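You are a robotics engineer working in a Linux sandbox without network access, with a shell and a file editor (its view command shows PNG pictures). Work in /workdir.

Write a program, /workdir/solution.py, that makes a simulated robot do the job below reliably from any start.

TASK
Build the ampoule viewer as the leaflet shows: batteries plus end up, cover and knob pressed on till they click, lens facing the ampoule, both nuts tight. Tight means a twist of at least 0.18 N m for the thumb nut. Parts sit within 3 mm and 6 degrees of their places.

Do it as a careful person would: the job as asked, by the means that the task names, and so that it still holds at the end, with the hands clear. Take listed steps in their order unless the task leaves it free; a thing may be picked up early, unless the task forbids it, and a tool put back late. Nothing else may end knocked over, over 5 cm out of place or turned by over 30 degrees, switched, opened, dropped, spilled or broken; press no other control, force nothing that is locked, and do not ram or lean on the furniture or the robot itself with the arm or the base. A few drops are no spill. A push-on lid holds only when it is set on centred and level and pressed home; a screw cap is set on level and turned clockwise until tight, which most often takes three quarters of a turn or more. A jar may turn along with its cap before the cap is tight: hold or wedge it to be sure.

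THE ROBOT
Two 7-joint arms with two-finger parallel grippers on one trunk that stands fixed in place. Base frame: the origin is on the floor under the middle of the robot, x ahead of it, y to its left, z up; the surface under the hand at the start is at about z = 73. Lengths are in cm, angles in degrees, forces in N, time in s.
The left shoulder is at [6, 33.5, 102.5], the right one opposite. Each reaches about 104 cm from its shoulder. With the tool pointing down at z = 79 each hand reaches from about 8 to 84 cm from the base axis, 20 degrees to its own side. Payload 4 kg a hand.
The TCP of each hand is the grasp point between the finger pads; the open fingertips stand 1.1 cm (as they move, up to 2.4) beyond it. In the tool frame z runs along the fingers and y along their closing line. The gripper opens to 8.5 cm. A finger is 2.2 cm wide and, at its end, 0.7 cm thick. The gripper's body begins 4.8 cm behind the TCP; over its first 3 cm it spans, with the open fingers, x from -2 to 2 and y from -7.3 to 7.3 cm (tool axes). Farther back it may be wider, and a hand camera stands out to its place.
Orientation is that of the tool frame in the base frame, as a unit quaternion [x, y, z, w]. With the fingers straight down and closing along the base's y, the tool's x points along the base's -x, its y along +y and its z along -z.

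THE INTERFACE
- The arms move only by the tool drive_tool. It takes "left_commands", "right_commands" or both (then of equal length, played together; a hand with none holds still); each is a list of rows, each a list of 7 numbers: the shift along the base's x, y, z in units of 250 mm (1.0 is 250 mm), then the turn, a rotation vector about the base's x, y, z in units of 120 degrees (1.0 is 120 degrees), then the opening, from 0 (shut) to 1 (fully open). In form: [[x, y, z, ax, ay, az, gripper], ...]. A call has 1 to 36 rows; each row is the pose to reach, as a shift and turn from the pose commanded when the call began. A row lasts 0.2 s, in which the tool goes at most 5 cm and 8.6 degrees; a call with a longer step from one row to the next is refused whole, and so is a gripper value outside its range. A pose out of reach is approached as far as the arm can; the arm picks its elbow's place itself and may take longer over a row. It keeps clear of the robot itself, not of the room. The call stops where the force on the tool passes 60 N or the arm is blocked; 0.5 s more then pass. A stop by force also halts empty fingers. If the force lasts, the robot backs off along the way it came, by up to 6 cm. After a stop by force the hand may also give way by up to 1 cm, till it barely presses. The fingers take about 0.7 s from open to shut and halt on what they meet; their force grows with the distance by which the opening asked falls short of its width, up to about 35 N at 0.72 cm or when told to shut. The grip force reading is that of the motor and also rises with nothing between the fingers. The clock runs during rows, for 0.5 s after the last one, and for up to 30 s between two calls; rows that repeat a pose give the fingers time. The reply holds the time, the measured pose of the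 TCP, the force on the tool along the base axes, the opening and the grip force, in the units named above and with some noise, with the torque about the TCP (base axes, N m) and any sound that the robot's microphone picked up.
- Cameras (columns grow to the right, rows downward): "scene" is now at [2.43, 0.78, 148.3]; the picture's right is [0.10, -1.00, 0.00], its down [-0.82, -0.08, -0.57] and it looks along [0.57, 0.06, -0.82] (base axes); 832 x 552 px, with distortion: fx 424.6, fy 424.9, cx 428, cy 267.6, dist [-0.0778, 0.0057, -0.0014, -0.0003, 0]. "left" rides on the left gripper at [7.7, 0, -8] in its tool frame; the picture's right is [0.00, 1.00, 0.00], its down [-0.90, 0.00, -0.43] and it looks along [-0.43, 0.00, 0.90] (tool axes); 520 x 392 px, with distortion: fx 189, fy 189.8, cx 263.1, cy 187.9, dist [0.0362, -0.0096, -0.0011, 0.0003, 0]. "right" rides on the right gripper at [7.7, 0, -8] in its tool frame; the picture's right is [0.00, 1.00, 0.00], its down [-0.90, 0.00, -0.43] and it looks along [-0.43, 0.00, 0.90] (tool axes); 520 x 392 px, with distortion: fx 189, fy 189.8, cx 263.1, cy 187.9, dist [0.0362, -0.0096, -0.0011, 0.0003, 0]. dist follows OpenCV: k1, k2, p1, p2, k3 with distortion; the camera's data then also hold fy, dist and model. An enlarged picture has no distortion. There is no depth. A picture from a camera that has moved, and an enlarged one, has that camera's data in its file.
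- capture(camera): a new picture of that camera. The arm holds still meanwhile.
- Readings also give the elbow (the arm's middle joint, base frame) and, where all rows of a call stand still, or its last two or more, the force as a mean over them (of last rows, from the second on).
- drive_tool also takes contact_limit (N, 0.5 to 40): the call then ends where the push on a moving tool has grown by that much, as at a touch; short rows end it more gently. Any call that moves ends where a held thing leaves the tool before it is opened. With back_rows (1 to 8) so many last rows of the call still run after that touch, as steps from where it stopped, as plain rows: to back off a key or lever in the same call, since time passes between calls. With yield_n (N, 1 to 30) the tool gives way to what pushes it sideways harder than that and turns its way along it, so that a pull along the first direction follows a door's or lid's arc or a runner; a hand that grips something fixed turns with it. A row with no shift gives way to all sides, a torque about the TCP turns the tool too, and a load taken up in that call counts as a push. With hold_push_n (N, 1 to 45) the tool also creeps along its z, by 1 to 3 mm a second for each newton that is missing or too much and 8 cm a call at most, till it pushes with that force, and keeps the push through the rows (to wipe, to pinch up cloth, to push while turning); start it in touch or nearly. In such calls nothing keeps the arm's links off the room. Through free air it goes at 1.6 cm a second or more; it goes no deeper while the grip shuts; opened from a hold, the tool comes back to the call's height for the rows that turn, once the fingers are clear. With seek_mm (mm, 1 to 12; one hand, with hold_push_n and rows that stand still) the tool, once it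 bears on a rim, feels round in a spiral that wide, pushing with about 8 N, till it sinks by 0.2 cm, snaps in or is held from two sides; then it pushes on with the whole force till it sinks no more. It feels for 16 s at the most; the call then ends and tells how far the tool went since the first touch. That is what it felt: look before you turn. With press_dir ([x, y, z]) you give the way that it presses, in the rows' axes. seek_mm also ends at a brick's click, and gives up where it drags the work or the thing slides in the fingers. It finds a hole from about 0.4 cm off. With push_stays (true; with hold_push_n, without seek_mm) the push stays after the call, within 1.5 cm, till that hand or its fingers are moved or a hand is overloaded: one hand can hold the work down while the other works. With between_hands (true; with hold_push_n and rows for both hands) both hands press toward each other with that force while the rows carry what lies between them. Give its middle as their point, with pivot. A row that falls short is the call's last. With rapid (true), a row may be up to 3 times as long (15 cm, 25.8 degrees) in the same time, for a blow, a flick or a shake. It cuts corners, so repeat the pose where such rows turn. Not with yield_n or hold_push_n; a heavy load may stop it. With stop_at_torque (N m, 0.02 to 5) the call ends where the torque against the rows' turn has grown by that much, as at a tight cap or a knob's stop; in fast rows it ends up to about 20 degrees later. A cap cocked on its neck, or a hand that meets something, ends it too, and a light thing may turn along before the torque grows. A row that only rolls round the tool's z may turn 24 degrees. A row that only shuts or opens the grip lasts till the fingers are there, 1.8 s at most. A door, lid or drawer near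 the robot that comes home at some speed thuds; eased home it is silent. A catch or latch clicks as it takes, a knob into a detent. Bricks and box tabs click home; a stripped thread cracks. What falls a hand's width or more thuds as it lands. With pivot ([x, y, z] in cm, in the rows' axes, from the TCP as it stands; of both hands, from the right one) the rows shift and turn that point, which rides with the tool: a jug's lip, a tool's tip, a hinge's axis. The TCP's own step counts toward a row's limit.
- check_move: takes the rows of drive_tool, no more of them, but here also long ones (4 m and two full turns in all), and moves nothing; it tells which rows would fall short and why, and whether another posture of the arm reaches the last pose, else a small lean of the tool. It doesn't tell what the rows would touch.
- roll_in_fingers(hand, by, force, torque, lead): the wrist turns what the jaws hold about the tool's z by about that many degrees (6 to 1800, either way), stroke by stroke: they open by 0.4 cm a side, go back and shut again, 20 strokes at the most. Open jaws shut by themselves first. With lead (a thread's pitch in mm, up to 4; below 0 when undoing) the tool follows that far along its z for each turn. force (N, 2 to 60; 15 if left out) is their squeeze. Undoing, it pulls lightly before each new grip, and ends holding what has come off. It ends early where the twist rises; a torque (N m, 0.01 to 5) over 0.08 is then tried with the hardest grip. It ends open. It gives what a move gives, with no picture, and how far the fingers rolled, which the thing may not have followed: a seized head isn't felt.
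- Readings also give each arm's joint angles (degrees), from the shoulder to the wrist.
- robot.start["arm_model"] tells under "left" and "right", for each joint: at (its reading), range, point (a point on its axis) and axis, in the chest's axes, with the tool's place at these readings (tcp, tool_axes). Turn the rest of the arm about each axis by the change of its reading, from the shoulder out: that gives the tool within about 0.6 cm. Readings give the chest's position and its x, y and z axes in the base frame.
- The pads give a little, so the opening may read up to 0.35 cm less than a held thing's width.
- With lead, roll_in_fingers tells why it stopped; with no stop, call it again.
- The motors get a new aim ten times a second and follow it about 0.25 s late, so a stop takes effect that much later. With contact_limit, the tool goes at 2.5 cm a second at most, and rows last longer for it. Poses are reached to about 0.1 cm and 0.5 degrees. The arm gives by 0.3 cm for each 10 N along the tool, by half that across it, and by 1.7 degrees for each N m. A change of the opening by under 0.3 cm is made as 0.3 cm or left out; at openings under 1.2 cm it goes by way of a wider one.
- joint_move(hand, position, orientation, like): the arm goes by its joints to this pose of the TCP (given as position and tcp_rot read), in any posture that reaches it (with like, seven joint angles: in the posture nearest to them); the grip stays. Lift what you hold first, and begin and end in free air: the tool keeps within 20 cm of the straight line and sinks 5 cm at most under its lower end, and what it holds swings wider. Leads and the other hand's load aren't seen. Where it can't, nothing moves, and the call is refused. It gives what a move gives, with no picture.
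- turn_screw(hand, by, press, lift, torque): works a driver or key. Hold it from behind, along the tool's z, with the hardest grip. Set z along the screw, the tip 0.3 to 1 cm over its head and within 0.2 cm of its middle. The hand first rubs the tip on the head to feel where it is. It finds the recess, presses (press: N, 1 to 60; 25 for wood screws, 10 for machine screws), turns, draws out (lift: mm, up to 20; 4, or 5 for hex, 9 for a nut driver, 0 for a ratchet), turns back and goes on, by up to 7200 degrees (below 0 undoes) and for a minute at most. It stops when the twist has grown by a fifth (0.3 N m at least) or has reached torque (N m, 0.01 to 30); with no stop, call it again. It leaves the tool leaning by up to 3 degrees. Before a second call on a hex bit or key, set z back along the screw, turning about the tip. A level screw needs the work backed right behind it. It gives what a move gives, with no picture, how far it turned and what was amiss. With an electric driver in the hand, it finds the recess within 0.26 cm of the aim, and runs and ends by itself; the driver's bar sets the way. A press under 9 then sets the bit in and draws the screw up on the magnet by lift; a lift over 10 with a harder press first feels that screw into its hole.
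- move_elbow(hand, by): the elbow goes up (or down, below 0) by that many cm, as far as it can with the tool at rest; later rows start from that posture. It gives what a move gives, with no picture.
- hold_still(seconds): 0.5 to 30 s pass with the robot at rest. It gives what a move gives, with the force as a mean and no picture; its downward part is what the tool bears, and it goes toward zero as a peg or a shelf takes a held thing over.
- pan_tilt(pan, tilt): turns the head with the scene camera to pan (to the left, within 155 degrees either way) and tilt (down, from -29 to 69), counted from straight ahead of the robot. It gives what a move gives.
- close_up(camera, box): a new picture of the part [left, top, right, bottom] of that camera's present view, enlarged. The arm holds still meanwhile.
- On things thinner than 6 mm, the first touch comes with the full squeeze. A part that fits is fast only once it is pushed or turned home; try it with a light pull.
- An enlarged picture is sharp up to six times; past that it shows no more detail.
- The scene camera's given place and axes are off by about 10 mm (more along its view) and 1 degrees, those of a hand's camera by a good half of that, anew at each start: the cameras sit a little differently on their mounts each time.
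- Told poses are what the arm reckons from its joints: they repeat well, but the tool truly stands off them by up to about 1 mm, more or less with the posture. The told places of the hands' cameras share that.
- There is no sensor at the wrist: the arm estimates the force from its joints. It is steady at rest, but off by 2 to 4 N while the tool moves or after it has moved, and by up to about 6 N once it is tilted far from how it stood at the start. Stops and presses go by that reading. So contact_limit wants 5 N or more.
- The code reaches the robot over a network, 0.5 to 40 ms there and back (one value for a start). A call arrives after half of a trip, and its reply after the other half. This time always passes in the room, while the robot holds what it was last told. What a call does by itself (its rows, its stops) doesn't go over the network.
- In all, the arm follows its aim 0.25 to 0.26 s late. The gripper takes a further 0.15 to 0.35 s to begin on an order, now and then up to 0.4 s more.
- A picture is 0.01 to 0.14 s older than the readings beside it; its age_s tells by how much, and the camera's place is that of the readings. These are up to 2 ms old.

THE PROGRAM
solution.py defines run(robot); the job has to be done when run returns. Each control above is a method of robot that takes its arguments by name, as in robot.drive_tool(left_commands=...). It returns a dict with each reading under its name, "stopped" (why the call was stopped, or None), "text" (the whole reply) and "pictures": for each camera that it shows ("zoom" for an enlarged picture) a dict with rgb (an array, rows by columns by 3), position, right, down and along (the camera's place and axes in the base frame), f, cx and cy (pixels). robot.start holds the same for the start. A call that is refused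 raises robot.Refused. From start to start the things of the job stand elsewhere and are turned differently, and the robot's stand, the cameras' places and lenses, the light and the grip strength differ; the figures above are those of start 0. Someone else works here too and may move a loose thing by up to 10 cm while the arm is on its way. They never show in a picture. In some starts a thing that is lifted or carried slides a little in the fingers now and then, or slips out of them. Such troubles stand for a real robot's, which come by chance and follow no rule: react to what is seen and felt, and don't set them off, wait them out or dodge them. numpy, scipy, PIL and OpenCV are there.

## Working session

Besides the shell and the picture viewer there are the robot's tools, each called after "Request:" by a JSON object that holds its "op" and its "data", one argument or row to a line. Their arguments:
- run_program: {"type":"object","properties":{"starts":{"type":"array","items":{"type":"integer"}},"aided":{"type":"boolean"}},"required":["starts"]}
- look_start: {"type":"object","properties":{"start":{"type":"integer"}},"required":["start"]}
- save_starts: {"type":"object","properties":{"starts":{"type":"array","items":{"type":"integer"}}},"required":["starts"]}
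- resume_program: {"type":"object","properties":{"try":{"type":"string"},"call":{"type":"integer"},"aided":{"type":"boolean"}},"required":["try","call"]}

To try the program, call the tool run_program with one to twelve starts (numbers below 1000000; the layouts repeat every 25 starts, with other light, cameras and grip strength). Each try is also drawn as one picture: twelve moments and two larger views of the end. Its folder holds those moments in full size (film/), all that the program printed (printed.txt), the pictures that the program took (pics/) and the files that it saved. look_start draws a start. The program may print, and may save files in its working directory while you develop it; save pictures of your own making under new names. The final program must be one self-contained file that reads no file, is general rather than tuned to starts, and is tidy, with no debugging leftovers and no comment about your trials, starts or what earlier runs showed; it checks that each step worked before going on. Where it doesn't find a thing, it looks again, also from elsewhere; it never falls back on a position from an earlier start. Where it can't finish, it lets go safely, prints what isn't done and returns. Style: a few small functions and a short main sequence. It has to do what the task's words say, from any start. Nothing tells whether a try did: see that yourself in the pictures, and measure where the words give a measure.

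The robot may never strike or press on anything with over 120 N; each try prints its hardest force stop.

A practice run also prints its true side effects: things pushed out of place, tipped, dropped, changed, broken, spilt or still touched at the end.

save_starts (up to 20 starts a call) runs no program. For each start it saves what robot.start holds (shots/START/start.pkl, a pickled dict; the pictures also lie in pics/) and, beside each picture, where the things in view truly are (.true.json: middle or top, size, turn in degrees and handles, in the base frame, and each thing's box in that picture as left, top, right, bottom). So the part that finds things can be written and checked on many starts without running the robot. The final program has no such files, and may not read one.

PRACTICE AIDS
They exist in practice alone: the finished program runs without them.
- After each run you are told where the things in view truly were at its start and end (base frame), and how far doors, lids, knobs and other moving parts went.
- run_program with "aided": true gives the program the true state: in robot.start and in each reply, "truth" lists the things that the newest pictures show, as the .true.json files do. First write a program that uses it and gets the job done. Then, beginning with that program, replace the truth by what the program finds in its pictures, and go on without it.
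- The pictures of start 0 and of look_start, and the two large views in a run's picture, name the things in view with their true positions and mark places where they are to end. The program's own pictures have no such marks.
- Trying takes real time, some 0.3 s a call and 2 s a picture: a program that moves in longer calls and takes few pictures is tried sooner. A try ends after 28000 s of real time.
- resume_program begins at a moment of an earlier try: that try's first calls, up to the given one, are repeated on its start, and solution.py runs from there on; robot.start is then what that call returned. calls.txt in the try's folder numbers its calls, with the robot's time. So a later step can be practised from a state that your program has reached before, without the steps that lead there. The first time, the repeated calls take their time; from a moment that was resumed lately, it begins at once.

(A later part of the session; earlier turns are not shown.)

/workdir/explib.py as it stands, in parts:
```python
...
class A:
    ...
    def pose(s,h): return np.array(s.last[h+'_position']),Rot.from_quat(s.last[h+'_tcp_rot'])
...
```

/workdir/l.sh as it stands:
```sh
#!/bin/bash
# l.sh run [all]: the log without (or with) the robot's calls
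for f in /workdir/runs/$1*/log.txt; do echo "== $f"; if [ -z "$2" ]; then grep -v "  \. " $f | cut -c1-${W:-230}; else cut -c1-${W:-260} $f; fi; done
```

Request:
{"op": "run_program", "data": {
  "starts": [26,27,28,29,30,32,33,34,35,36]
}}

```text
start 26: the program ran to its end; ended at 1179 s after 423 calls; force stops 0; side effects: none; picture: runs/017_start26/film.png
truly, at the start (base frame, cm): grooved post middle [56.6, 33.5, 79.4], turned -77.0 degrees; grooved post middle [57.9, 28.0, 79.4], turned -77.0 degrees; grooved post middle [59.2, 22.6, 79.4], turned -77.0 degrees; black panel middle [70.7, 10.3, 79.1], turned -91.0 degrees; white panel middle [70.4, -2.9, 79.1], turned -91.0 degrees; lamp bar middle [66.7, 30.1, 73.8], turned -89.0 degrees; battery middle [73.6, 37.8, 75.5], turned 154.0 degrees; battery middle [37.7, 24.0, 75.5], turned -106.0 degrees; spinner cup middle [68.2, -18.6, 74.4], turned 147.0 degrees; lens stalk middle [63.2, -17.9, 75.0], turned -138.0 degrees; magnifying lens middle [62.5, -29.8, 76.3], turned 99.0 degrees; test ampoule middle [39.6, -30.5, 77.1], turned -98.0 degrees; thumb nut middle [77.4, -24.9, 73.7], turned 57.0 degrees; thumb nut middle [64.6, -13.2, 73.7], turned 95.0 degrees; battery cover middle [33.3, 0.9, 74.4], turned 87.0 degrees; dimmer knob middle [50.3, -22.2, 73.9], turned 89.0 degrees
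truly, at the end (base frame, cm): grooved post middle [58.8, 2.5, 79.8], turned -91.0 degrees; grooved post middle [58.8, -8.5, 79.8], turned -90.0 degrees; grooved post middle [58.8, 13.5, 79.8], turned -90.0 degrees; black panel middle [58.8, 8.0, 80.0], turned -90.0 degrees; white panel middle [58.8, -3.0, 80.0], turned -89.0 degrees; lamp bar middle [58.2, 2.4, 86.2], turned -90.0 degrees; battery middle [49.8, 9.7, 77.3], turned 140.0 degrees; battery middle [49.8, 12.9, 77.3], turned -120.0 degrees; spinner cup middle [53.6, 2.5, 76.0], turned -167.0 degrees; lens stalk middle [49.0, 2.5, 76.6], turned -168.0 degrees; magnifying lens middle [49.0, 2.5, 80.7], turned 91.0 degrees; test ampoule middle [53.5, 2.5, 79.4], turned -83.0 degrees; thumb nut middle [58.8, 13.5, 87.7], turned -101.0 degrees; thumb nut middle [58.8, -8.5, 87.7], turned -17.0 degrees; battery cover middle [49.8, 11.3, 78.8], turned 90.0 degrees; dimmer knob middle [49.8, -7.0, 75.7], turned 119.0 degrees
Trouble: the cover slipped out of the fingers.
Trouble: the nut slipped out of the fingers.
The viewer is built.

start 27: the program ran to its end; ended at 577 s after 295 calls; force stops 0; side effects: none; picture: runs/017_start27/film.png
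truly, at the start (base frame, cm): grooved post middle [36.1, 38.1, 79.4], turned -62.0 degrees; grooved post middle [38.7, 33.1, 79.4], turned -62.0 degrees; grooved post middle [41.4, 28.2, 79.4], turned -62.0 degrees; black panel middle [67.2, 16.0, 79.1], turned -94.0 degrees; white panel middle [66.2, 2.8, 79.1], turned -94.0 degrees; lamp bar middle [73.7, 40.8, 73.8], turned -87.0 degrees; battery middle [74.3, 18.8, 75.5], turned 130.0 degrees; battery middle [52.3, 29.6, 75.5], turned 106.0 degrees; spinner cup middle [74.5, 13.0, 74.4], turned 112.0 degrees; lens stalk middle [56.0, -8.6, 75.0], turned 78.0 degrees; magnifying lens middle [75.0, 1.2, 76.3], turned -91.0 degrees; test ampoule middle [53.8, -26.6, 77.1], turned -81.0 degrees; thumb nut middle [35.4, 9.8, 73.7], turned -71.0 degrees; thumb nut middle [32.0, -6.8, 73.7], turned -22.0 degrees; battery cover middle [70.6, -15.5, 74.4], turned -38.0 degrees; dimmer knob middle [45.1, -23.3, 73.9], turned -150.0 degrees
truly, at the end (base frame, cm): grooved post middle [58.8, -3.5, 79.8], turned -91.0 degrees; grooved post middle [58.8, 7.6, 79.8], turned -90.0 degrees; grooved post middle [58.8, 18.5, 79.8], turned -92.0 degrees; black panel middle [58.7, 13.0, 80.0], turned -90.0 degrees; white panel middle [58.9, 2.1, 79.9], turned -90.0 degrees; lamp bar middle [73.7, 40.8, 73.8], turned -87.0 degrees; spinner cup middle [76.9, 6.7, 74.4], turned 112.0 degrees; lens stalk middle [49.0, 7.5, 76.6], turned 93.0 degrees; magnifying lens middle [75.0, 1.2, 76.3], turned -91.0 degrees; test ampoule middle [53.8, -26.6, 77.1], turned -81.0 degrees; thumb nut middle [35.4, 9.8, 73.7], turned -71.0 degrees; thumb nut middle [32.0, -6.8, 73.7], turned -22.0 degrees; battery cover middle [49.8, 16.3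, 78.8], turned -90.0 degrees; dimmer knob middle [49.8, -2.0, 75.7], turned -137.0 degrees; white order box inner wall middle [36.1, 78.0, 73.1], turned to 0.0 degrees (shut 90.0, open 0.0); white order box wall top middle [38.5, 78.0, 73.1], turned to -0.0 degrees (shut 90.0, open 0.0)
truly, parts that move: white order box inner wall turns from 90 (shut) to 0 (open) degrees: 0 at the start, 0 to 0 on the way, 0 at the end; white order box wall top turns from 90 (shut) to 0 (open) degrees: -0 at the start, -0 to -0 on the way, -0 at the end
Trouble: the cup is not where it was seen.
Trouble: no hand can take the cup.
Trouble: no hand can take the cup.
Trouble: no hand can take the cup.
Trouble: no hand can take the cup.
Trouble: no hand can take the cup.
Trouble: no hand can take the cup.
Trouble: no hand can take the cup.
Not fitted: cup, ampoule, lens, bar, nut, nut

start 28: the program ran to its end; ended at 2680 s after 1363 calls; force stops 0; side effects: none; picture: runs/017_start28/film.png
truly, at the start (base frame, cm): grooved post middle [54.4, 28.2, 79.4], turned -75.0 degrees; grooved post middle [55.9, 22.8, 79.4], turned -75.0 degrees; grooved post middle [57.4, 17.4, 79.4], turned -75.0 degrees; black panel middle [70.4, 7.8, 79.1], turned -86.0 degrees; white panel middle [71.4, -5.3, 79.1], turned -86.0 degrees; lamp bar middle [75.3, 31.6, 73.8], turned 158.0 degrees; battery middle [48.3, 4.5, 75.5], turned -86.0 degrees; battery middle [40.8, 11.0, 75.5], turned -150.0 degrees; spinner cup middle [63.3, -23.7, 74.4], turned 7.0 degrees; lens stalk middle [45.0, 8.2, 75.0], turned 17.0 degrees; magnifying lens middle [57.5, -11.8, 77.9], turned -150.0 degrees; test ampoule middle [53.8, -36.7, 77.1], turned -95.0 degrees; thumb nut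 middle [80.7, -18.8, 73.7], turned -18.0 degrees; thumb nut middle [33.3, -34.9, 73.7], turned -179.0 degrees; battery cover middle [40.5, -0.6, 74.4], turned 47.0 degrees; dimmer knob middle [71.6, -13.8, 73.9], turned -102.0 degrees
truly, at the end (base frame, cm): grooved post middle [63.8, -13.5, 79.8], turned -90.0 degrees; grooved post middle [55.6, 23.1, 79.4], turned -63.0 degrees; grooved post middle [64.9, 2.6, 75.8], turned 2.0 degrees; black panel middle [70.5, 7.8, 79.1], turned -86.0 degrees; white panel middle [71.4, -5.3, 79.1], turned -86.0 degrees; lamp bar middle [75.3, 31.6, 73.8], turned 158.0 degrees; battery middle [48.3, 4.5, 75.5], turned -86.0 degrees; battery middle [40.8, 11.0, 75.5], turned -150.0 degrees; spinner cup middle [63.3, -23.7, 74.4], turned 7.0 degrees; lens stalk middle [45.0, 8.2, 75.0], turned 17.0 degrees; magnifying lens middle [41.7, -12.4, 76.3], turned -180.0 degrees; test ampoule middle [53.8, -36.7, 77.1], turned -95.0 degrees; thumb nut middle [80.7, -18.8, 73.7], turned -18.0 degrees; thumb nut middle [33.3, -34.9, 73.7], turned -179.0 degrees; battery cover middle [40.5, -0.6, 74.4], turned 47.0 degrees; dimmer knob middle [71.6, -13.8, 73.9], turned -102.0 degrees
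Trouble: the post slipped out of the fingers.
Trouble: the post does not go home.
Trouble: the post does not go home.
Trouble: the post does not go home.
Trouble: the post does not go home.
Trouble: the post does not go home.
Trouble: the post does not go home.
Trouble: the post does not go home.
Trouble: the post does not go home.
Not fitted: post, post, black panel, white panel, battery, battery, knob, cover, stalk, cup, ampoule, lens, bar, nut, nut

start 29: the program ran to its end; ended at 1215 s after 361 calls; force stops 0; side effects: none; picture: runs/017_start29/film.png
truly, at the start (base frame, cm): grooved post middle [39.4, 34.7, 79.4], turned -69.0 degrees; grooved post middle [41.4, 29.5, 79.4], turned -69.0 degrees; grooved post middle [43.3, 24.3, 79.4], turned -69.0 degrees; black panel middle [71.9, 9.7, 79.1], turned -97.0 degrees; white panel middle [70.4, -3.4, 79.1], turned -97.0 degrees; lamp bar middle [64.1, 30.5, 73.8], turned -90.0 degrees; battery middle [56.5, 20.7, 75.5], turned 165.0 degrees; battery middle [75.5, 31.4, 75.5], turned 1.0 degrees; spinner cup middle [54.5, -34.6, 74.4], turned 63.0 degrees; lens stalk middle [45.9, -36.2, 75.0], turned -1.0 degrees; magnifying lens middle [65.3, -33.8, 76.3], turned 179.0 degrees; test ampoule middle [43.3, -24.5, 77.1], turned -80.0 degrees; thumb nut middle [60.3, -17.4, 73.7], turned 69.0 degrees; thumb nut middle [38.7, -5.2, 73.7], turned -158.0 degrees; battery cover middle [68.1, -15.1, 74.4], turned -107.0 degrees; dimmer knob middle [36.0, 1.5, 73.9], turned 76.0 degrees
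truly, at the end (base frame, cm): grooved post middle [58.8, 2.5, 79.8], turned -89.0 degrees; grooved post middle [58.8, 13.5, 79.8], turned -90.0 degrees; grooved post middle [58.8, -8.5, 79.8], turned -90.0 degrees; black panel middle [58.8, 8.1, 79.9], turned -90.0 degrees; white panel middle [58.8, -3.0, 80.0], turned -90.0 degrees; lamp bar middle [58.2, 2.4, 86.2], turned -90.0 degrees; battery middle [49.8, 9.8, 77.3], turned -180.0 degrees; battery middle [49.7, 12.8, 77.3], turned -29.0 degrees; spinner cup middle [53.6, 2.5, 76.0], turned 122.0 degrees; lens stalk middle [49.0, 2.5, 76.6], turned 29.0 degrees; magnifying lens middle [49.0, 2.5, 80.7], turned -90.0 degrees; test ampoule middle [53.5, 2.5, 79.4], turned -64.0 degrees; thumb nut middle [58.8, -8.5, 87.7], turned 81.0 degrees; thumb nut middle [58.8, 13.5, 87.7], turned -170.0 degrees; battery cover middle [49.8, 11.3, 78.8], turned -90.0 degrees; dimmer knob middle [49.8, -7.0, 75.7], turned 76.0 degrees
The viewer is built.

start 30: the program ran to its end; ended at 1128 s after 396 calls; force stops 0; side effects: none; picture: runs/017_start30/film.png
truly, at the start (base frame, cm): grooved post middle [49.8, 30.2, 79.4], turned -67.0 degrees; grooved post middle [52.0, 25.0, 79.4], turned -67.0 degrees; grooved post middle [54.2, 19.9, 79.4], turned -67.0 degrees; black panel middle [67.3, 4.8, 79.1], turned -91.0 degrees; white panel middle [67.1, -8.4, 79.1], turned -91.0 degrees; lamp bar middle [67.4, 34.7, 73.8], turned 102.0 degrees; battery middle [39.3, 0.3, 75.5], turned -41.0 degrees; battery middle [58.5, 37.1, 75.5], turned -47.0 degrees; spinner cup middle [52.6, -24.6, 74.4], turned -60.0 degrees; lens stalk middle [74.1, -14.1, 75.0], turned 64.0 degrees; magnifying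 lens middle [44.5, -23.8, 76.3], turned -104.0 degrees; test ampoule middle [37.1, -27.3, 77.1], turned -99.0 degrees; thumb nut middle [72.1, -22.5, 73.7], turned 98.0 degrees; battery cover middle [74.1, -33.6, 74.4], turned -108.0 degrees; dimmer knob middle [75.3, 3.4, 73.9], turned -5.0 degrees; parts holder middle [38.0, -21.4, 74.5], turned -99.0 degrees
truly, at the end (base frame, cm): grooved post middle [58.8, -8.5, 79.8], turned -89.0 degrees; grooved post middle [58.8, 2.5, 79.8], turned -90.0 degrees; grooved post middle [58.8, 13.5, 79.8], turned -91.0 degrees; black panel middle [58.8, 8.0, 80.0], turned -90.0 degrees; white panel middle [58.8, -3.0, 80.0], turned -90.0 degrees; lamp bar middle [58.2, 2.5, 86.2], turned -90.0 degrees; battery middle [49.8, 12.8, 77.3], turned -45.0 degrees; battery middle [49.8, 9.8, 77.3], turned -62.0 degrees; spinner cup middle [53.6, 2.5, 76.0], turned -36.0 degrees; lens stalk middle [49.0, 2.5, 76.6], turned 19.0 degrees; magnifying lens middle [49.0, 2.6, 80.7], turned -90.0 degrees; test ampoule middle [53.5, 2.6, 79.4], turned -70.0 degrees; thumb nut middle [58.8, 13.5, 87.7], turned 138.0 degrees; thumb nut middle [58.8, -8.5, 87.7], turned -86.0 degrees; battery cover middle [49.8, 11.3, 78.8], turned -90.0 degrees; dimmer knob middle [49.8, -7.0, 75.7], turned 39.0 degrees
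truly, parts that move: white order box inner wall turns from 90 (shut) to 0 (open) degrees: 0 at the start, 0 to 0 on the way, 0 at the end
The viewer is built.

start 32: the program ran to its end; ended at 1127 s after 384 calls; force stops 0; side effects: none; picture: runs/017_start32/film.png
truly, at the start (base frame, cm): grooved post middle [44.9, 24.6, 79.4], turned -58.0 degrees; grooved post middle [47.9, 19.9, 79.4], turned -58.0 degrees; grooved post middle [50.9, 15.1, 79.4], turned -58.0 degrees; black panel middle [71.9, -9.4, 79.1], turned -94.0 degrees; white panel middle [71.0, -22.5, 79.1], turned -94.0 degrees; lamp bar middle [80.3, 31.1, 73.8], turned 5.0 degrees; battery middle [74.9, 11.7, 75.5], turned -46.0 degrees; battery middle [40.5, 0.8, 75.5], turned 136.0 degrees; spinner cup middle [67.7, -39.2, 74.4], turned -1.0 degrees; lens stalk middle [47.8, -12.5, 75.0], turned 132.0 degrees; magnifying lens middle [48.9, -37.6, 76.3], turned 109.0 degrees; test ampoule middle [58.1, -38.2, 77.1], turned -87.0 degrees; thumb nut middle [63.7, -21.7, 73.7], turned -83.0 degrees; thumb nut middle [48.5, -22.6, 73.7], turned 79.0 degrees; battery cover middle [77.9, -37.5, 74.4], turned -58.0 degrees; dimmer knob middle [48.1, 1.0, 73.9], turned -29.0 degrees
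truly, at the end (base frame, cm): grooved post middle [63.8, 8.5, 79.8], turned -91.0 degrees; grooved post middle [63.8, -2.5, 79.8], turned -88.0 degrees; grooved post middle [63.8, -13.5, 79.8], turned -91.0 degrees; black panel middle [63.7, 3.1, 79.9], turned -90.0 degrees; white panel middle [63.9, -7.9, 80.0], turned -90.0 degrees; lamp bar middle [63.1, -2.4, 86.2], turned -90.0 degrees; battery middle [54.7, 4.8, 77.3], turned -1.0 degrees; battery middle [54.9, 7.9, 77.3], turned 136.0 degrees; spinner cup middle [58.6, -2.5, 76.0], turned 74.0 degrees; lens stalk middle [54.0, -2.5, 76.6], turned 132.0 degrees; magnifying lens middle [54.0, -2.5, 80.7], turned 90.0 degrees; test ampoule middle [58.5, -2.5, 79.4], turned -72.0 degrees; thumb nut middle [63.8, -13.5, 87.7], turned -60.0 degrees; thumb nut middle [63.8, 8.5, 87.7], turned 77.0 degrees; battery cover middle [54.8, 6.3, 78.8], turned -90.0 degrees; dimmer knob middle [54.8, -12.0, 75.7], turned 1.0 degrees
The viewer is built.

start 33: the program ran to its end; ended at 2280 s after 1244 calls; force stops 0; side effects: none; picture: runs/017_start33/film.png
truly, at the start (base frame, cm): grooved post middle [42.2, 40.4, 79.4], turned -72.0 degrees; grooved post middle [43.9, 35.1, 79.4], turned -72.0 degrees; grooved post middle [45.6, 29.8, 79.4], turned -72.0 degrees; black panel middle [65.9, 13.2, 79.1], turned -90.0 degrees; white panel middle [65.8, 0.0, 79.1], turned -90.0 degrees; lamp bar middle [55.5, 36.2, 73.8], turned -78.0 degrees; battery middle [72.3, 7.0, 75.5], turned 166.0 degrees; battery middle [75.8, 27.9, 75.5], turned 66.0 degrees; spinner cup middle [74.2, -3.0, 74.4], turned -101.0 degrees; lens stalk middle [71.3, -10.4, 75.0], turned 107.0 degrees; magnifying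 lens middle [44.6, 8.0, 76.3], turned 151.0 degrees; test ampoule middle [53.0, -24.9, 77.1], turned -88.0 degrees; thumb nut middle [62.8, -14.3, 73.7], turned 147.0 degrees; thumb nut middle [61.3, -30.9, 73.7], turned -9.0 degrees; battery cover middle [38.2, -14.4, 74.4], turned 26.0 degrees; dimmer knob middle [76.2, -15.9, 73.9], turned 60.0 degrees
truly, at the end (base frame, cm): grooved post middle [58.8, -3.5, 79.8], turned -90.0 degrees; grooved post middle [58.8, 7.5, 79.8], turned -90.0 degrees; grooved post middle [58.8, 18.5, 79.8], turned -91.0 degrees; black panel middle [58.7, 12.9, 79.9], turned -90.0 degrees; white panel middle [58.8, 2.0, 80.0], turned -90.0 degrees; lamp bar middle [58.1, 7.4, 86.2], turned -90.0 degrees; spinner cup middle [53.6, 7.5, 76.0], turned -115.0 degrees; lens stalk middle [49.0, 7.5, 76.6], turned -178.0 degrees; magnifying lens middle [49.0, 7.5, 80.7], turned 90.0 degrees; test ampoule middle [53.5, 7.6, 79.4], turned -74.0 degrees; thumb nut middle [36.9, 7.7, 73.7], turned -165.0 degrees; thumb nut middle [58.8, 18.5, 87.7], turned 24.0 degrees; battery cover middle [49.8, 16.3, 78.8], turned 90.0 degrees; dimmer knob middle [49.8, -2.0, 75.7], turned 1.0 degrees; white order box inner wall middle [36.1, 78.0, 73.1], turned to 0.0 degrees (shut 90.0, open 0.0); white order box wall top middle [38.5, 78.0, 73.1], turned to -0.0 degrees (shut 90.0, open 0.0)
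truly, parts that move: white order box inner wall turns from 90 (shut) to 0 (open) degrees: 0 at the start, 0 to 0 on the way, 0 at the end; white order box wall top turns from 90 (shut) to 0 (open) degrees: -0 at the start, -0 to -0 on the way, -0 at the end
Trouble: the fingers missed the cover.
Trouble: the nut does not get tight.
Trouble: the nut is not where it was seen.
Trouble: the nut does not go home.
Trouble: the nut does not go home.
Trouble: the nut does not go home.
Trouble: the nut does not go home.
Trouble: the nut does not go home.
Trouble: the nut does not go home.
Not fitted: nut, nut

start 34: the program ran to its end; ended at 1125 s after 388 calls; force stops 0; side effects: none; picture: runs/017_start34/film.png
truly, at the start (base frame, cm): grooved post middle [40.9, 29.0, 79.4], turned -101.0 degrees; grooved post middle [39.8, 23.5, 79.4], turned -101.0 degrees; grooved post middle [38.8, 18.0, 79.4], turned -101.0 degrees; black panel middle [67.2, 21.1, 79.1], turned -92.0 degrees; white panel middle [66.6, 7.9, 79.1], turned -92.0 degrees; lamp bar middle [67.3, 41.4, 73.8], turned -80.0 degrees; battery middle [47.6, 43.3, 75.5], turned -105.0 degrees; battery middle [44.5, 48.9, 75.5], turned 44.0 degrees; spinner cup middle [62.5, -11.3, 74.4], turned -81.0 degrees; lens stalk middle [46.1, -0.3, 75.0], turned -94.0 degrees; magnifying lens middle [62.9, -3.0, 76.3], turned -36.0 degrees; test ampoule middle [48.0, -21.2, 77.1], turned -108.0 degrees; thumb nut middle [36.6, -5.2, 73.7], turned -54.0 degrees; thumb nut middle [69.1, -2.7, 73.7], turned -47.0 degrees; battery cover middle [65.9, -20.2, 74.4], turned -7.0 degrees; dimmer knob middle [70.3, -13.9, 73.9], turned -162.0 degrees
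truly, at the end (base frame, cm): grooved post middle [58.7, 23.5, 79.8], turned -90.0 degrees; grooved post middle [58.8, 12.6, 79.8], turned -90.0 degrees; grooved post middle [58.8, 1.5, 79.8], turned -90.0 degrees; black panel middle [58.7, 18.0, 80.0], turned -90.0 degrees; white panel middle [58.8, 7.1, 79.9], turned -89.0 degrees; lamp bar middle [58.1, 12.5, 86.2], turned -90.0 degrees; battery middle [49.8, 19.9, 77.3], turned -136.0 degrees; battery middle [49.8, 22.8, 77.3], turned -19.0 degrees; spinner cup middle [53.6, 12.5, 76.0], turned -6.0 degrees; lens stalk middle [49.0, 12.5, 76.6], turned -79.0 degrees; magnifying lens middle [49.0, 12.6, 80.7], turned -91.0 degrees; test ampoule middle [53.5, 12.6, 79.4], turned -93.0 degrees; thumb nut middle [58.8, 23.5, 87.7], turned -47.0 degrees; thumb nut middle [58.8, 1.5, 87.7], turned -74.0 degrees; battery cover middle [49.8, 21.3, 78.8], turned -90.0 degrees; dimmer knob middle [49.8, 3.0, 75.7], turned -130.0 degrees
Trouble: the battery slipped out of the fingers.
The viewer is built.

start 35: the program ran to its end; ended at 1073 s after 365 calls; force stops 0; side effects: none; picture: runs/017_start35/film.png
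truly, at the start (base frame, cm): grooved post middle [54.4, 34.2, 79.4], turned -114.0 degrees; grooved post middle [52.1, 29.1, 79.4], turned -114.0 degrees; grooved post middle [49.8, 23.9, 79.4], turned -114.0 degrees; black panel middle [68.9, 14.0, 79.1], turned -78.0 degrees; white panel middle [71.6, 1.1, 79.1], turned -78.0 degrees; lamp bar middle [74.0, 32.0, 73.8], turned 25.0 degrees; battery middle [36.8, 32.6, 75.5], turned -103.0 degrees; battery middle [33.6, 12.1, 75.5], turned -56.0 degrees; spinner cup middle [30.6, -15.8, 74.4], turned -10.0 degrees; lens stalk middle [73.6, -28.3, 75.0], turned 104.0 degrees; magnifying lens middle [55.5, -35.9, 76.3], turned 27.0 degrees; test ampoule middle [48.9, -27.8, 77.1], turned -91.0 degrees; thumb nut middle [42.6, 1.6, 73.7], turned 154.0 degrees; thumb nut middle [37.6, -31.7, 73.7], turned -121.0 degrees; battery cover middle [61.2, -17.2, 74.4], turned 50.0 degrees; dimmer knob middle [34.2, -8.1, 73.9], turned 98.0 degrees
truly, at the end (base frame, cm): grooved post middle [58.8, 13.5, 79.8], turned -90.0 degrees; grooved post middle [58.8, 2.5, 79.8], turned -89.0 degrees; grooved post middle [58.8, -8.5, 79.8], turned -89.0 degrees; black panel middle [58.7, 8.0, 80.0], turned -90.0 degrees; white panel middle [58.8, -3.1, 79.9], turned -90.0 degrees; lamp bar middle [58.2, 2.4, 86.2], turned -90.0 degrees; battery middle [49.8, 9.8, 77.3], turned -118.0 degrees; battery middle [49.8, 12.8, 77.3], turned -71.0 degrees; spinner cup middle [53.6, 2.5, 76.0], turned 95.0 degrees; lens stalk middle [49.0, 2.5, 76.6], turned 135.0 degrees; magnifying lens middle [49.0, 2.5, 80.7], turned 90.0 degrees; test ampoule middle [53.5, 2.5, 79.4], turned -62.0 degrees; thumb nut middle [58.8, 13.5, 87.7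], turned -32.0 degrees; thumb nut middle [58.8, -8.5, 87.7], turned -142.0 degrees; battery cover middle [49.8, 11.3, 78.8], turned 90.0 degrees; dimmer knob middle [49.8, -7.0, 75.7], turned 121.0 degrees
The viewer is built.

start 36: the program ran to its end; ended at 2169 s after 1205 calls; force stops 0; side effects: none; picture: runs/017_start36/film.png
truly, at the start (base frame, cm): grooved post middle [43.6, 31.3, 79.4], turned -97.0 degrees; grooved post middle [42.9, 25.8, 79.4], turned -97.0 degrees; grooved post middle [42.2, 20.2, 79.4], turned -97.0 degrees; black panel middle [68.7, 11.8, 79.1], turned -93.0 degrees; white panel middle [67.9, -1.3, 79.1], turned -93.0 degrees; lamp bar middle [70.2, 45.5, 73.8], turned 175.0 degrees; battery middle [58.8, 24.4, 75.5], turned 119.0 degrees; battery middle [63.9, 36.1, 75.5], turned -117.0 degrees; spinner cup middle [29.4, -12.1, 74.4], turned -45.0 degrees; lens stalk middle [74.9, 15.7, 75.0], turned -39.0 degrees; magnifying lens middle [40.1, -6.4, 76.3], turned -44.0 degrees; test ampoule middle [54.0, -27.5, 77.1], turned -74.0 degrees; thumb nut middle [43.6, 5.4, 73.7], turned -64.0 degrees; thumb nut middle [52.8, -9.9, 73.7], turned 68.0 degrees; battery cover middle [73.4, -18.6, 74.4], turned -87.0 degrees; dimmer knob middle [64.3, -16.5, 73.9], turned -90.0 degrees
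truly, at the end (base frame, cm): grooved post middle [58.8, -3.5, 79.8], turned -89.0 degrees; grooved post middle [58.8, 7.5, 79.8], turned -90.0 degrees; grooved post middle [58.8, 18.5, 79.8], turned -90.0 degrees; black panel middle [58.8, 13.0, 80.0], turned -90.0 degrees; white panel middle [58.8, 1.9, 80.0], turned -90.0 degrees; lamp bar middle [58.1, 7.4, 86.2], turned -90.0 degrees; spinner cup middle [53.6, 7.5, 76.0], turned 61.0 degrees; lens stalk middle [49.0, 7.5, 76.6], turned -19.0 degrees; magnifying lens middle [49.0, 7.5, 80.7], turned -90.0 degrees; test ampoule middle [53.5, 7.5, 79.4], turned -59.0 degrees; thumb nut middle [43.3, 5.1, 73.7], turned -60.0 degrees; thumb nut middle [58.8, 18.5, 87.7], turned 14.0 degrees; battery cover middle [49.8, 16.3, 78.8], turned -90.0 degrees; dimmer knob middle [49.8, -2.0, 75.7], turned -60.0 degrees; white order box inner wall middle [36.2, 78.0, 73.1], turned to 0.0 degrees (shut 90.0, open 0.0); white order box wall top middle [38.5, 78.0, 73.1], turned to -0.0 degrees (shut 90.0, open 0.0)
truly, parts that move: white order box inner wall turns from 90 (shut) to 0 (open) degrees: 0 at the start, 0 to 0 on the way, 0 at the end; white order box wall top turns from 90 (shut) to 0 (open) degrees: -0 at the start, -0 to -0 on the way, -0 at the end; white order box right lid wing turns from 90 (shut) to 0 (open) degrees: 0 at the start, 0 to 0 on the way, 0 at the end
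Trouble: the bar is not where it was seen.
Trouble: no bar is to be seen.
Trouble: the nut does not get tight.
Trouble: the nut is not where it was seen.
Trouble: the nut does not go home.
Trouble: the nut does not go home.
Trouble: the nut does not go home.
Trouble: the nut does not go home.
Trouble: the nut does not go home.
Trouble: the nut does not go home.
Not fitted: nut, nut
```

```bash
cd /workdir; cat > v.sh <<'E'
#!/bin/bash
# v.sh run from to : the full log between two calls, shortened
W=400 ./l.sh $1 all | awk -F'[][]' -v a=$2 -v b=$3 '($2>=a && $2<=b)' | grep -v "aim error" | sed "s/; the commanded pose.*//; s/the force on the tool changed by as much as was asked/TOUCH/; s/'contact_limit'/cl/; s/ (left hand)//; s/ (right hand)//; s/  \. drive//" | cut -c1-${W:-190}
E
chmod +x v.sh; W=160 ./l.sh 017 | grep -E "==|TROUBLE|stuck|SLID|real time|Error|sweep" | awk '/^==/{n=0} {n++; if(n<=12) print}'
```

```text
== /workdir/runs/017_start26/log.txt
[210] TROUBLE the cover slipped out of the fingers
[344] TROUBLE the nut slipped out of the fingers
[423] real time 1736.794 cpu 127.797
== /workdir/runs/017_start27/log.txt
[182] hold knob  (0.03 -0.00 0.21 | -0.0 0.2 0.0) 0.76 0.77 SLID
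[202] hold cover  (-0.02 0.02 -0.53 | -0.1 -0.1 0.1) 0.92 0.94 SLID
[235] TROUBLE the cup is not where it was seen
[245] TROUBLE no hand can take the cup
[253] TROUBLE no hand can take the cup
[261] TROUBLE no hand can take the cup
[269] TROUBLE no hand can take the cup
[277] TROUBLE no hand can take the cup
[285] TROUBLE no hand can take the cup
[293] TROUBLE no hand can take the cup
[295] real time 1018.568 cpu 184.958
== /workdir/runs/017_start28/log.txt
[60] TROUBLE the post slipped out of the fingers
[106] hold post  (-0.00 0.00 -0.42 | -0.1 -0.0 0.3) 0.63 0.79 SLID
[112]   stuck at (-0.00 0.03 2.73 | 0.3 -0.0 -0.2)
[123]   stuck at (0.02 0.06 3.11 | 0.3 0.1 -0.2)
[124] hold post J (-0.00 0.01 -0.34 | -0.0 0.0 -0.4) 0.66 0.78 SLID
[134]   stuck at (0.06 0.07 2.78 | 0.0 -0.4 0.5)
[145]   stuck at (0.03 0.11 2.77 | 0.1 -0.1 -0.0)
[156]   stuck at (-0.12 0.12 2.68 | 0.2 0.0 0.3)
[167]   stuck at (0.03 0.07 2.69 | -0.4 0.4 -0.3)
[178]   stuck at (0.19 -0.00 12.52 | -0.1 -0.5 0.0)
[188]   stuck at (0.07 -0.04 2.79 | 0.0 -0.2 -0.4)
== /workdir/runs/017_start29/log.txt
[361] real time 1772.328 cpu 94.214
== /workdir/runs/017_start30/log.txt
[203] hold cover  (-0.01 0.00 -0.54 | 0.2 -0.2 0.0) 0.92 0.93 SLID
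[300] hold bar  (0.00 0.00 -0.28 | 0.0 0.0 0.0) 0.76 0.74 SLID
[396] real time 1632.601 cpu 98.174
== /workdir/runs/017_start32/log.txt
[97] hold black panel  (0.00 0.02 -0.64 | 0.2 -0.0 0.0) 0.96 0.91 SLID
[384] real time 1579.33 cpu 96.467
== /workdir/runs/017_start33/log.txt
[216] TROUBLE the fingers missed the cover
[341]   stuck at (0.01 0.05 1.47 | -0.1 0.0 0.2)
[354]   stuck at (-0.09 0.03 0.77 | 0.2 0.2 0.1)
[392]   stuck at (-0.02 0.02 0.39 | -0.2 -0.1 0.1)
[412] TROUBLE the nut does not get tight
[423] TROUBLE the nut is not where it was seen
[465]   stuck at (0.04 0.10 0.88 | 0.1 0.1 0.4)
[474]   stuck at (-0.03 0.02 0.89 | 0.1 -0.3 0.2)
[483]   stuck at (0.01 0.04 0.84 | 0.1 -0.3 0.1)
[492]   stuck at (0.01 -0.01 0.85 | 0.1 0.1 -0.2)
[501]   stuck at (-0.05 0.04 0.85 | -0.1 -0.1 0.1)
== /workdir/runs/017_start34/log.txt
[142] TROUBLE the battery slipped out of the fingers
[298] hold lens  (0.01 0.06 -1.00 | 0.9 0.2 -0.2) 0.83 0.85 SLID
[304]   stuck at (-0.12 0.09 0.87 | 0.4 0.2 0.0)
[305] hold lens J (0.05 0.03 0.16 | 0.4 0.8 -0.2) 0.84 0.85 SLID
[388] real time 1695.324 cpu 114.595
== /workdir/runs/017_start35/log.txt
[119] hold white panel  (-0.00 0.01 -2.40 | -0.0 0.0 0.0) 0.55 0.53 SLID
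[365] real time 1612.76 cpu 99.414
== /workdir/runs/017_start36/log.txt
[297] TROUBLE the bar is not where it was seen
[315] sweep bar 69.867 39.468 []
[317] sweep bar 69.867 39.468 []
[319] sweep bar 39.867 39.468 []
[321] sweep bar 39.867 39.468 []
[323] sweep bar 69.867 7.468 []
[325] sweep bar 69.867 7.468 []
[327] sweep bar 39.867 7.468 []
[329] sweep bar 39.867 7.468 []
[332] sweep bar 69.867 -24.532 []
[334] sweep bar 69.867 -24.532 []
```

```bash
cd /workdir; ./v.sh 017_start28 49 62; ./v.sh 017_start33 380 414; ./v.sh 017_start36 0 2000 | grep -n "not get tight" | head -1
```

```text
[49]  r  5r t 115.4 [57.15, 17.45, 88.61] F [0.3, -1.7, -0.4] w 3.83 0.0 j7 138.9 
[50]  r {cl: 8} 8r t 117.5 [57.06, 17.42, 84.95] F [0.6, 0.0, -0.1] w 3.83 0.1 j7 137.4 
[51]  r  4r t 119.2 [57.08, 17.4, 85.0] F [0.3, -0.3, 0.7] w 2.39 26.2 j7 137.7 
[51] gripped post 0.01 26.2 (-0.03 -0.02 -0.01 | 0.3 0.2 0.1)
[52] hold post S (0.10 0.02 0.01 | -0.0 0.0 -0.0) 0.57 0.81 
[53]  r  5r t 120.9 [57.05, 17.44, 87.93] F [1.4, 0.0, -2.6] w 2.39 26.1 j7 138.8 
[54]  r  18r t 124.4 [61.99, -10.09, 102.31] F [2.2, 0.2, -2.0] w 1.44 0.0 j7 148.2 heard: thud / stopped in row 15: the held thing left the tool
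[55]  r  4r t 126.1 [61.99, -10.07, 102.31] F [2.6, 1.2, -2.0] w 3.37 0.1 j7 148.1 
[56]  r  5r t 127.6 [61.92, -10.03, 106.82] F [0.1, 0.1, -1.4] w 3.37 0.1 j7 149.7 
[57] SEATED post (-0.07 -0.02 -0.01 | -0.7 -0.6 0.2) rate 0.112
[58]  r  2r t 128.7 [61.91, -10.05, 109.88] F [1.1, -0.2, -2.1] w 3.37 0.1 j7 150.7 
[59] SEATED post (-0.06 -0.02 -0.01 | -1.2 -0.7 0.2) rate 0.111
[60]  r  2r t 129.7 [61.94, -10.1, 112.83] F [1.2, -0.7, -2.2] w 3.37 0.1 j7 152.0 
[60] TROUBLE the post slipped out of the fingers
[62]  r  22r t 134.6 [26.08, -69.9, 104.05] F [1.5, -0.3, -0.8] w 3.31 0.0 j7 135.2 
[380] inspect nut (36.76 7.43 73.00 | -45.0 0.0 0.0) -> (36.72 7.45 73.01 | -45.0 -0.0 -0.0) 0.851 [0.85, 0.85, 0.1]
[381]  l  4r t 729.6 [36.67, 7.53, 79.23] F [0.6, -0.3, 0.9] w 4.04 0.0 j7 56.8 
[382]  l {cl: 8} 8r t 731.7 [36.78, 7.54, 75.69] F [0.2, -0.4, 1.0] w 4.04 0.1 j7 54.6 
[383]  l  4r t 733.4 [36.79, 7.54, 75.69] F [0.2, -0.4, 1.0] w 2.6 21.8 j7 54.6 
[383] gripped nut 0.08 21.8 (0.06 0.06 -0.02 | -0.3 -0.3 -0.1)
[384] hold nut S (0.02 0.03 -0.00 | -0.0 0.1 -0.2) 0.92 0.88 
[385]  l  5r t 735.0 [36.79, 7.56, 78.74] F [-0.8, -0.7, -1.4] w 2.56 21.5 j7 56.6 
[386]  l  13r t 738.2 [54.42, 18.57, 93.68] F [-0.3, 0.3, -1.2] w 2.56 21.4 j7 63.1 
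[387] hold nut  (0.00 0.01 -0.00 | -0.0 0.0 -0.4) 1.01 0.96 
[388] seat nut (-0.09 -0.02 0.01 | -0.3 -0.0 0.0) [0.08]
[389]  l  8r t 741.0 [58.93, 18.5, 92.9] F [0.2, -1.2, 0.2] w 2.56 21.5 j7 65.1 
[390]  l {cl: 8} 4r t 742.3 [58.98, 18.45, 91.77] F [0.4, -0.8, 0.4] w 2.56 21.4 j7 65.2 
[391]  l {cl: 8} 3r t 743.4 [58.92, 18.51, 90.97] F [0.8, -0.6, 0.4] w 2.56 21.6 j7 65.2 
[392]  l {cl: 8} 6r t 745.2 [58.98, 18.47, 90.7] F [-0.4, -0.1, 0.8] w 2.56 21.7 j7 65.1 stopped in row 6: TOUCH
[392]   stuck at (-0.02 0.02 0.39 | -0.2 -0.1 0.1)
[393] hold nut J (-0.07 -0.01 0.05 | 0.0 -1.2 0.2) 0.9 0.89 
[393] stopped nut (-0.06 -0.08 0.43 | -0.2 -1.2 0.4)
[394]  l  4r t 747.1 [59.01, 18.44, 92.95] F [1.1, -1.4, -0.6] w 2.56 21.3 j7 65.5 
[395]  l  5r t 748.6 [54.37, 18.74, 93.63] F [1.4, 0.0, 0.2] w 2.56 21.6 j7 64.2 
[396] hold nut  (-0.00 -0.00 0.00 | 0.0 -0.1 0.0) 1.03 0.98 
[397] seat nut (-0.09 -0.00 -0.00 | -0.3 -0.0 0.0) [0.08]
[398]  l  8r t 751.4 [58.82, 18.6, 92.86] F [-0.8, -1.4, 0.9] w 2.56 20.9 j7 65.8 
[399]  l {cl: 8} 4r t 752.7 [58.88, 18.61, 91.65] F [-0.2, -1.0, 1.2] w 2.56 21.4 j7 66.3 
[400]  l {cl: 8} 3r t 753.8 [58.82, 18.59, 91.0] F [0.2, -0.3, 0.4] w 2.56 21.2 j7 66.1 
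[401]  l {cl: 8} 7r t 755.7 [58.82, 18.59, 90.21] F [-2.4, 1.0, 2.9] w 2.52 21.1 j7 66.0 
[402]  l {cl: 8} 5r t 757.3 [58.82, 18.59, 90.2] F [-0.2, -0.4, 1.3] w 2.52 20.2 j7 66.0 stopped in row 5: TOUCH
[402] stopped nut (0.01 0.06 -0.07 | -0.2 0.1 0.1)
[403]   . roll_ l {'by': 1800, 'force': 15, 'torque': 0.28, 'lead': 1.0}  t 819.3 [58.77, 18.61, 90.04] F [-0.6, -1.0, 0.7] w 3.84 0.1 j7 169.9 fingers rolled: 840.0 / strokes: 6
[404]   . roll_ l {'by': 1800, 'force': 15, 'torque': 0.28, 'lead': 1.0}  t 878.7 [58.8, 18.59, 89.83] F [0.1, -0.8, 0.7] w 3.84 0.1 j7 169.7 fingers rolled: 720.0 / strokes: 5
[405]   . roll_ l {'by': 1800, 'force': 15, 'torque': 0.28, 'lead': 1.0}  t 951.7 [58.79, 18.64, 89.8] F [0.4, -1.3, 1.3] w 3.84 0.1 j7 48.7 fingers rolled: 630.0 / strokes: 7 / stopped: the
[406]   . roll_ l {'by': 1800, 'force': 15, 'torque': 0.28, 'lead': 1.0}  t 989.5 [58.79, 18.61, 89.83] F [0.1, -0.7, 0.7] w 3.84 0.0 j7 24.8 fingers rolled: 141.0 / strokes: 5 / stopped: th
[407]   . roll_ l {'by': 1800, 'force': 15, 'torque': 0.28, 'lead': 1.0}  t 1016.4 [58.81, 18.62, 89.94] F [-0.2, -1.2, 0.0] w 3.84 0.0 j7 50.9 fingers rolled: 87.0 / strokes: 4 / stopped: t
[408]   . roll_ l {'by': 1800, 'force': 15, 'torque': 0.28, 'lead': 1.0}  t 1072.4 [58.77, 18.54, 89.95] F [0.5, -0.1, 0.8] w 3.88 0.0 j7 -75.3 fingers rolled: 371.0 / strokes: 7 / stopped: 
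[409]   . roll_ l {'by': 1800, 'force': 15, 'torque': 0.28, 'lead': 1.0}  t 1160.2 [58.9, 18.63, 89.92] F [1.2, -0.9, 0.8] w 3.84 0.0 j7 -26.7 fingers rolled: 756.0 / strokes: 9
[410]   . roll_ l {'by': 1800, 'force': 15, 'torque': 0.28, 'lead': 1.0}  t 1238.8 [58.84, 18.67, 89.96] F [1.5, -0.3, -0.6] w 3.84 0.1 j7 80.4 fingers rolled: 828.0 / strokes: 7
[411]  l  4r t 1240.5 [58.84, 18.67, 89.96] F [1.5, -0.4, -0.6] w 4.84 0.0 j7 80.4 
[412]  l  5r t 1242.0 [58.77, 18.63, 94.54] F [1.1, 0.0, 0.3] w 4.84 0.0 j7 81.4 
[412] TROUBLE the nut does not get tight
[414]  l  19r t 1246.3 [26.02, 70.09, 103.96] F [0.7, -1.7, -1.7] w 4.84 0.1 j7 129.7 
406:[392] TROUBLE the nut does not get tight
```

```bash
cd /workdir; grep -h "roll_" runs/017_start{33,36,26,29}/log.txt | sed "s/{'by.*1.0}//; s/the twist at the wrist rose to the torque asked for/TORQUE/; s/  \. roll_//" | cut -c1-260; grep -h "roll_" runs/017_start33/log.txt | sed -n 3,6p | cut -c170-
```

```text
[403]  l   t 819.3 [58.77, 18.61, 90.04] F [-0.6, -1.0, 0.7] w 3.84 0.1 j7 169.9 fingers rolled: 840.0 / strokes: 6
[404]  l   t 878.7 [58.8, 18.59, 89.83] F [0.1, -0.8, 0.7] w 3.84 0.1 j7 169.7 fingers rolled: 720.0 / strokes: 5
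[405]  l   t 951.7 [58.79, 18.64, 89.8] F [0.4, -1.3, 1.3] w 3.84 0.1 j7 48.7 fingers rolled: 630.0 / strokes: 7 / stopped: TORQUE
[406]  l   t 989.5 [58.79, 18.61, 89.83] F [0.1, -0.7, 0.7] w 3.84 0.0 j7 24.8 fingers rolled: 141.0 / strokes: 5 / stopped: TORQUE
[407]  l   t 1016.4 [58.81, 18.62, 89.94] F [-0.2, -1.2, 0.0] w 3.84 0.0 j7 50.9 fingers rolled: 87.0 / strokes: 4 / stopped: TORQUE
[408]  l   t 1072.4 [58.77, 18.54, 89.95] F [0.5, -0.1, 0.8] w 3.88 0.0 j7 -75.3 fingers rolled: 371.0 / strokes: 7 / stopped: TORQUE
[409]  l   t 1160.2 [58.9, 18.63, 89.92] F [1.2, -0.9, 0.8] w 3.84 0.0 j7 -26.7 fingers rolled: 756.0 / strokes: 9
[410]  l   t 1238.8 [58.84, 18.67, 89.96] F [1.5, -0.3, -0.6] w 3.84 0.1 j7 80.4 fingers rolled: 828.0 / strokes: 7
[383]  l   t 829.0 [58.79, 18.48, 90.09] F [2.4, 0.6, -1.6] w 3.98 0.2 j7 168.5 fingers rolled: 840.0 / strokes: 6
[384]  l   t 888.2 [58.77, 18.51, 90.01] F [2.1, 2.4, -3.2] w 3.82 0.1 j7 167.7 fingers rolled: 720.0 / strokes: 5
[385]  l   t 953.9 [58.74, 18.55, 89.94] F [3.6, 1.9, -1.7] w 3.86 0.0 j7 33.1 fingers rolled: 605.0 / strokes: 6 / stopped: TORQUE
[386]  l   t 1000.9 [58.77, 18.51, 89.96] F [2.7, 0.4, -1.6] w 3.82 0.1 j7 86.9 fingers rolled: 220.0 / strokes: 7 / stopped: TORQUE
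[387]  l   t 1031.5 [58.77, 18.51, 89.96] F [1.7, 0.3, -0.3] w 3.82 0.0 j7 62.3 fingers rolled: 149.0 / strokes: 4 / stopped: TORQUE
[388]  l   t 1087.4 [58.74, 18.49, 90.04] F [2.3, 0.9, 0.6] w 3.82 0.1 j7 64.1 fingers rolled: 219.0 / strokes: 8 / stopped: TORQUE
[389]  l   t 1117.9 [58.72, 18.56, 90.1] F [1.8, 1.9, -1.3] w 3.82 0.1 j7 65.5 fingers rolled: 179.0 / strokes: 4 / stopped: TORQUE
[390]  l   t 1148.2 [58.75, 18.45, 90.15] F [2.6, 1.6, -0.6] w 3.82 0.0 j7 66.2 fingers rolled: 179.0 / strokes: 4 / stopped: TORQUE
[390]  l   t 811.8 [58.85, 13.44, 90.04] F [-1.3, 0.8, 2.4] w 3.83 0.0 j7 160.4 fingers rolled: 820.0 / strokes: 6
[391]  l   t 871.5 [58.8, 13.49, 89.92] F [-2.1, -0.6, 2.6] w 3.83 0.1 j7 160.8 fingers rolled: 720.0 / strokes: 5
[392]  l   t 937.2 [58.81, 13.53, 89.75] F [-0.3, -0.9, 3.6] w 3.83 0.1 j7 53.2 fingers rolled: 656.0 / strokes: 6 / stopped: TORQUE
[393]  l   t 948.9 [58.82, 13.52, 89.76] F [-0.7, -0.7, 2.4] w 3.83 0.2 j7 55.6 fingers rolled: 1.0 / strokes: 2 / stopped: TORQUE
[413]  r   t 1046.9 [58.76, -8.47, 90.09] F [-0.2, 0.3, 0.1] w 3.93 0.1 j7 -169.0 fingers rolled: 990.0 / strokes: 6
[414]  r   t 1119.5 [58.81, -8.46, 89.92] F [0.1, -0.5, -0.8] w 3.83 0.0 j7 -161.7 fingers rolled: 890.0 / strokes: 6
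[415]  r   t 1159.0 [58.78, -8.5, 89.87] F [-0.5, -0.5, -0.4] w 3.83 0.2 j7 -76.4 fingers rolled: 296.0 / strokes: 4 / stopped: TORQUE
[416]  r   t 1170.7 [58.75, -8.44, 89.88] F [-0.9, 0.0, -0.7] w 3.83 0.1 j7 -79.4 fingers rolled: 1.0 / strokes: 2 / stopped: TORQUE
[324]  l   t 676.4 [58.82, 13.48, 90.07] F [2.1, 0.9, -2.6] w 3.92 0.0 j7 160.8 fingers rolled: 820.0 / strokes: 6
[325]  l   t 748.3 [58.84, 13.46, 89.86] F [-0.6, 1.7, -1.5] w 3.84 0.1 j7 160.8 fingers rolled: 900.0 / strokes: 6
[326]  l   t 800.8 [58.82, 13.44, 89.85] F [1.5, 1.5, 0.2] w 3.84 0.0 j7 57.9 fingers rolled: 476.0 / strokes: 5 / stopped: TORQUE
[327]  l   t 838.5 [58.82, 13.44, 89.85] F [0.1, -0.8, 0.6] w 3.84 0.1 j7 60.7 fingers rolled: 177.0 / strokes: 6 / stopped: TORQUE
[328]  l   t 881.2 [58.89, 13.41, 89.91] F [0.5, 1.6, -1.3] w 3.87 0.1 j7 12.0 fingers rolled: 301.0 / strokes: 5 / stopped: TORQUE
[329]  l   t 916.4 [58.79, 13.48, 89.83] F [1.1, -0.7, -2.9] w 3.84 0.0 j7 12.4 fingers rolled: 171.0 / strokes: 5 / stopped: TORQUE
[330]  l   t 971.9 [58.79, 13.46, 89.85] F [0.5, -0.6, -1.6] w 3.84 0.1 j7 -88.9 fingers rolled: 227.0 / strokes: 7 / stopped: TORQUE
[331]  l   t 984.9 [58.76, 13.44, 89.86] F [1.2, 0.4, -1.1] w 3.84 0.1 j7 -64.3 fingers rolled: 21.0 / strokes: 2 / stopped: TORQUE
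[351]  r   t 1083.3 [58.86, -8.47, 90.27] F [-1.3, -1.0, 1.0] w 3.84 0.0 j7 -163.7 fingers rolled: 980.0 / strokes: 6
[352]  r   t 1142.4 [58.83, -8.49, 89.99] F [-2.3, -1.5, 1.4] w 3.84 0.1 j7 -162.4 fingers rolled: 720.0 / strokes: 5
[353]  r   t 1195.4 [58.79, -8.49, 89.92] F [-1.1, -1.8, 0.6] w 3.84 0.1 j7 -71.6 fingers rolled: 476.0 / strokes: 5 / stopped: TORQUE
[354]  r   t 1206.8 [58.78, -8.45, 89.93] F [-2.0, -1.8, -0.3] w 3.84 0.2 j7 -74.8 fingers rolled: 2.0 / strokes: 2 / stopped: TORQUE
kes: 7 / stopped: the twist at the wrist rose to the torque asked for
okes: 5 / stopped: the twist at the wrist rose to the torque asked for
rokes: 4 / stopped: the twist at the wrist rose to the torque asked for
trokes: 7 / stopped: the twist at the wrist rose to the torque asked for
```

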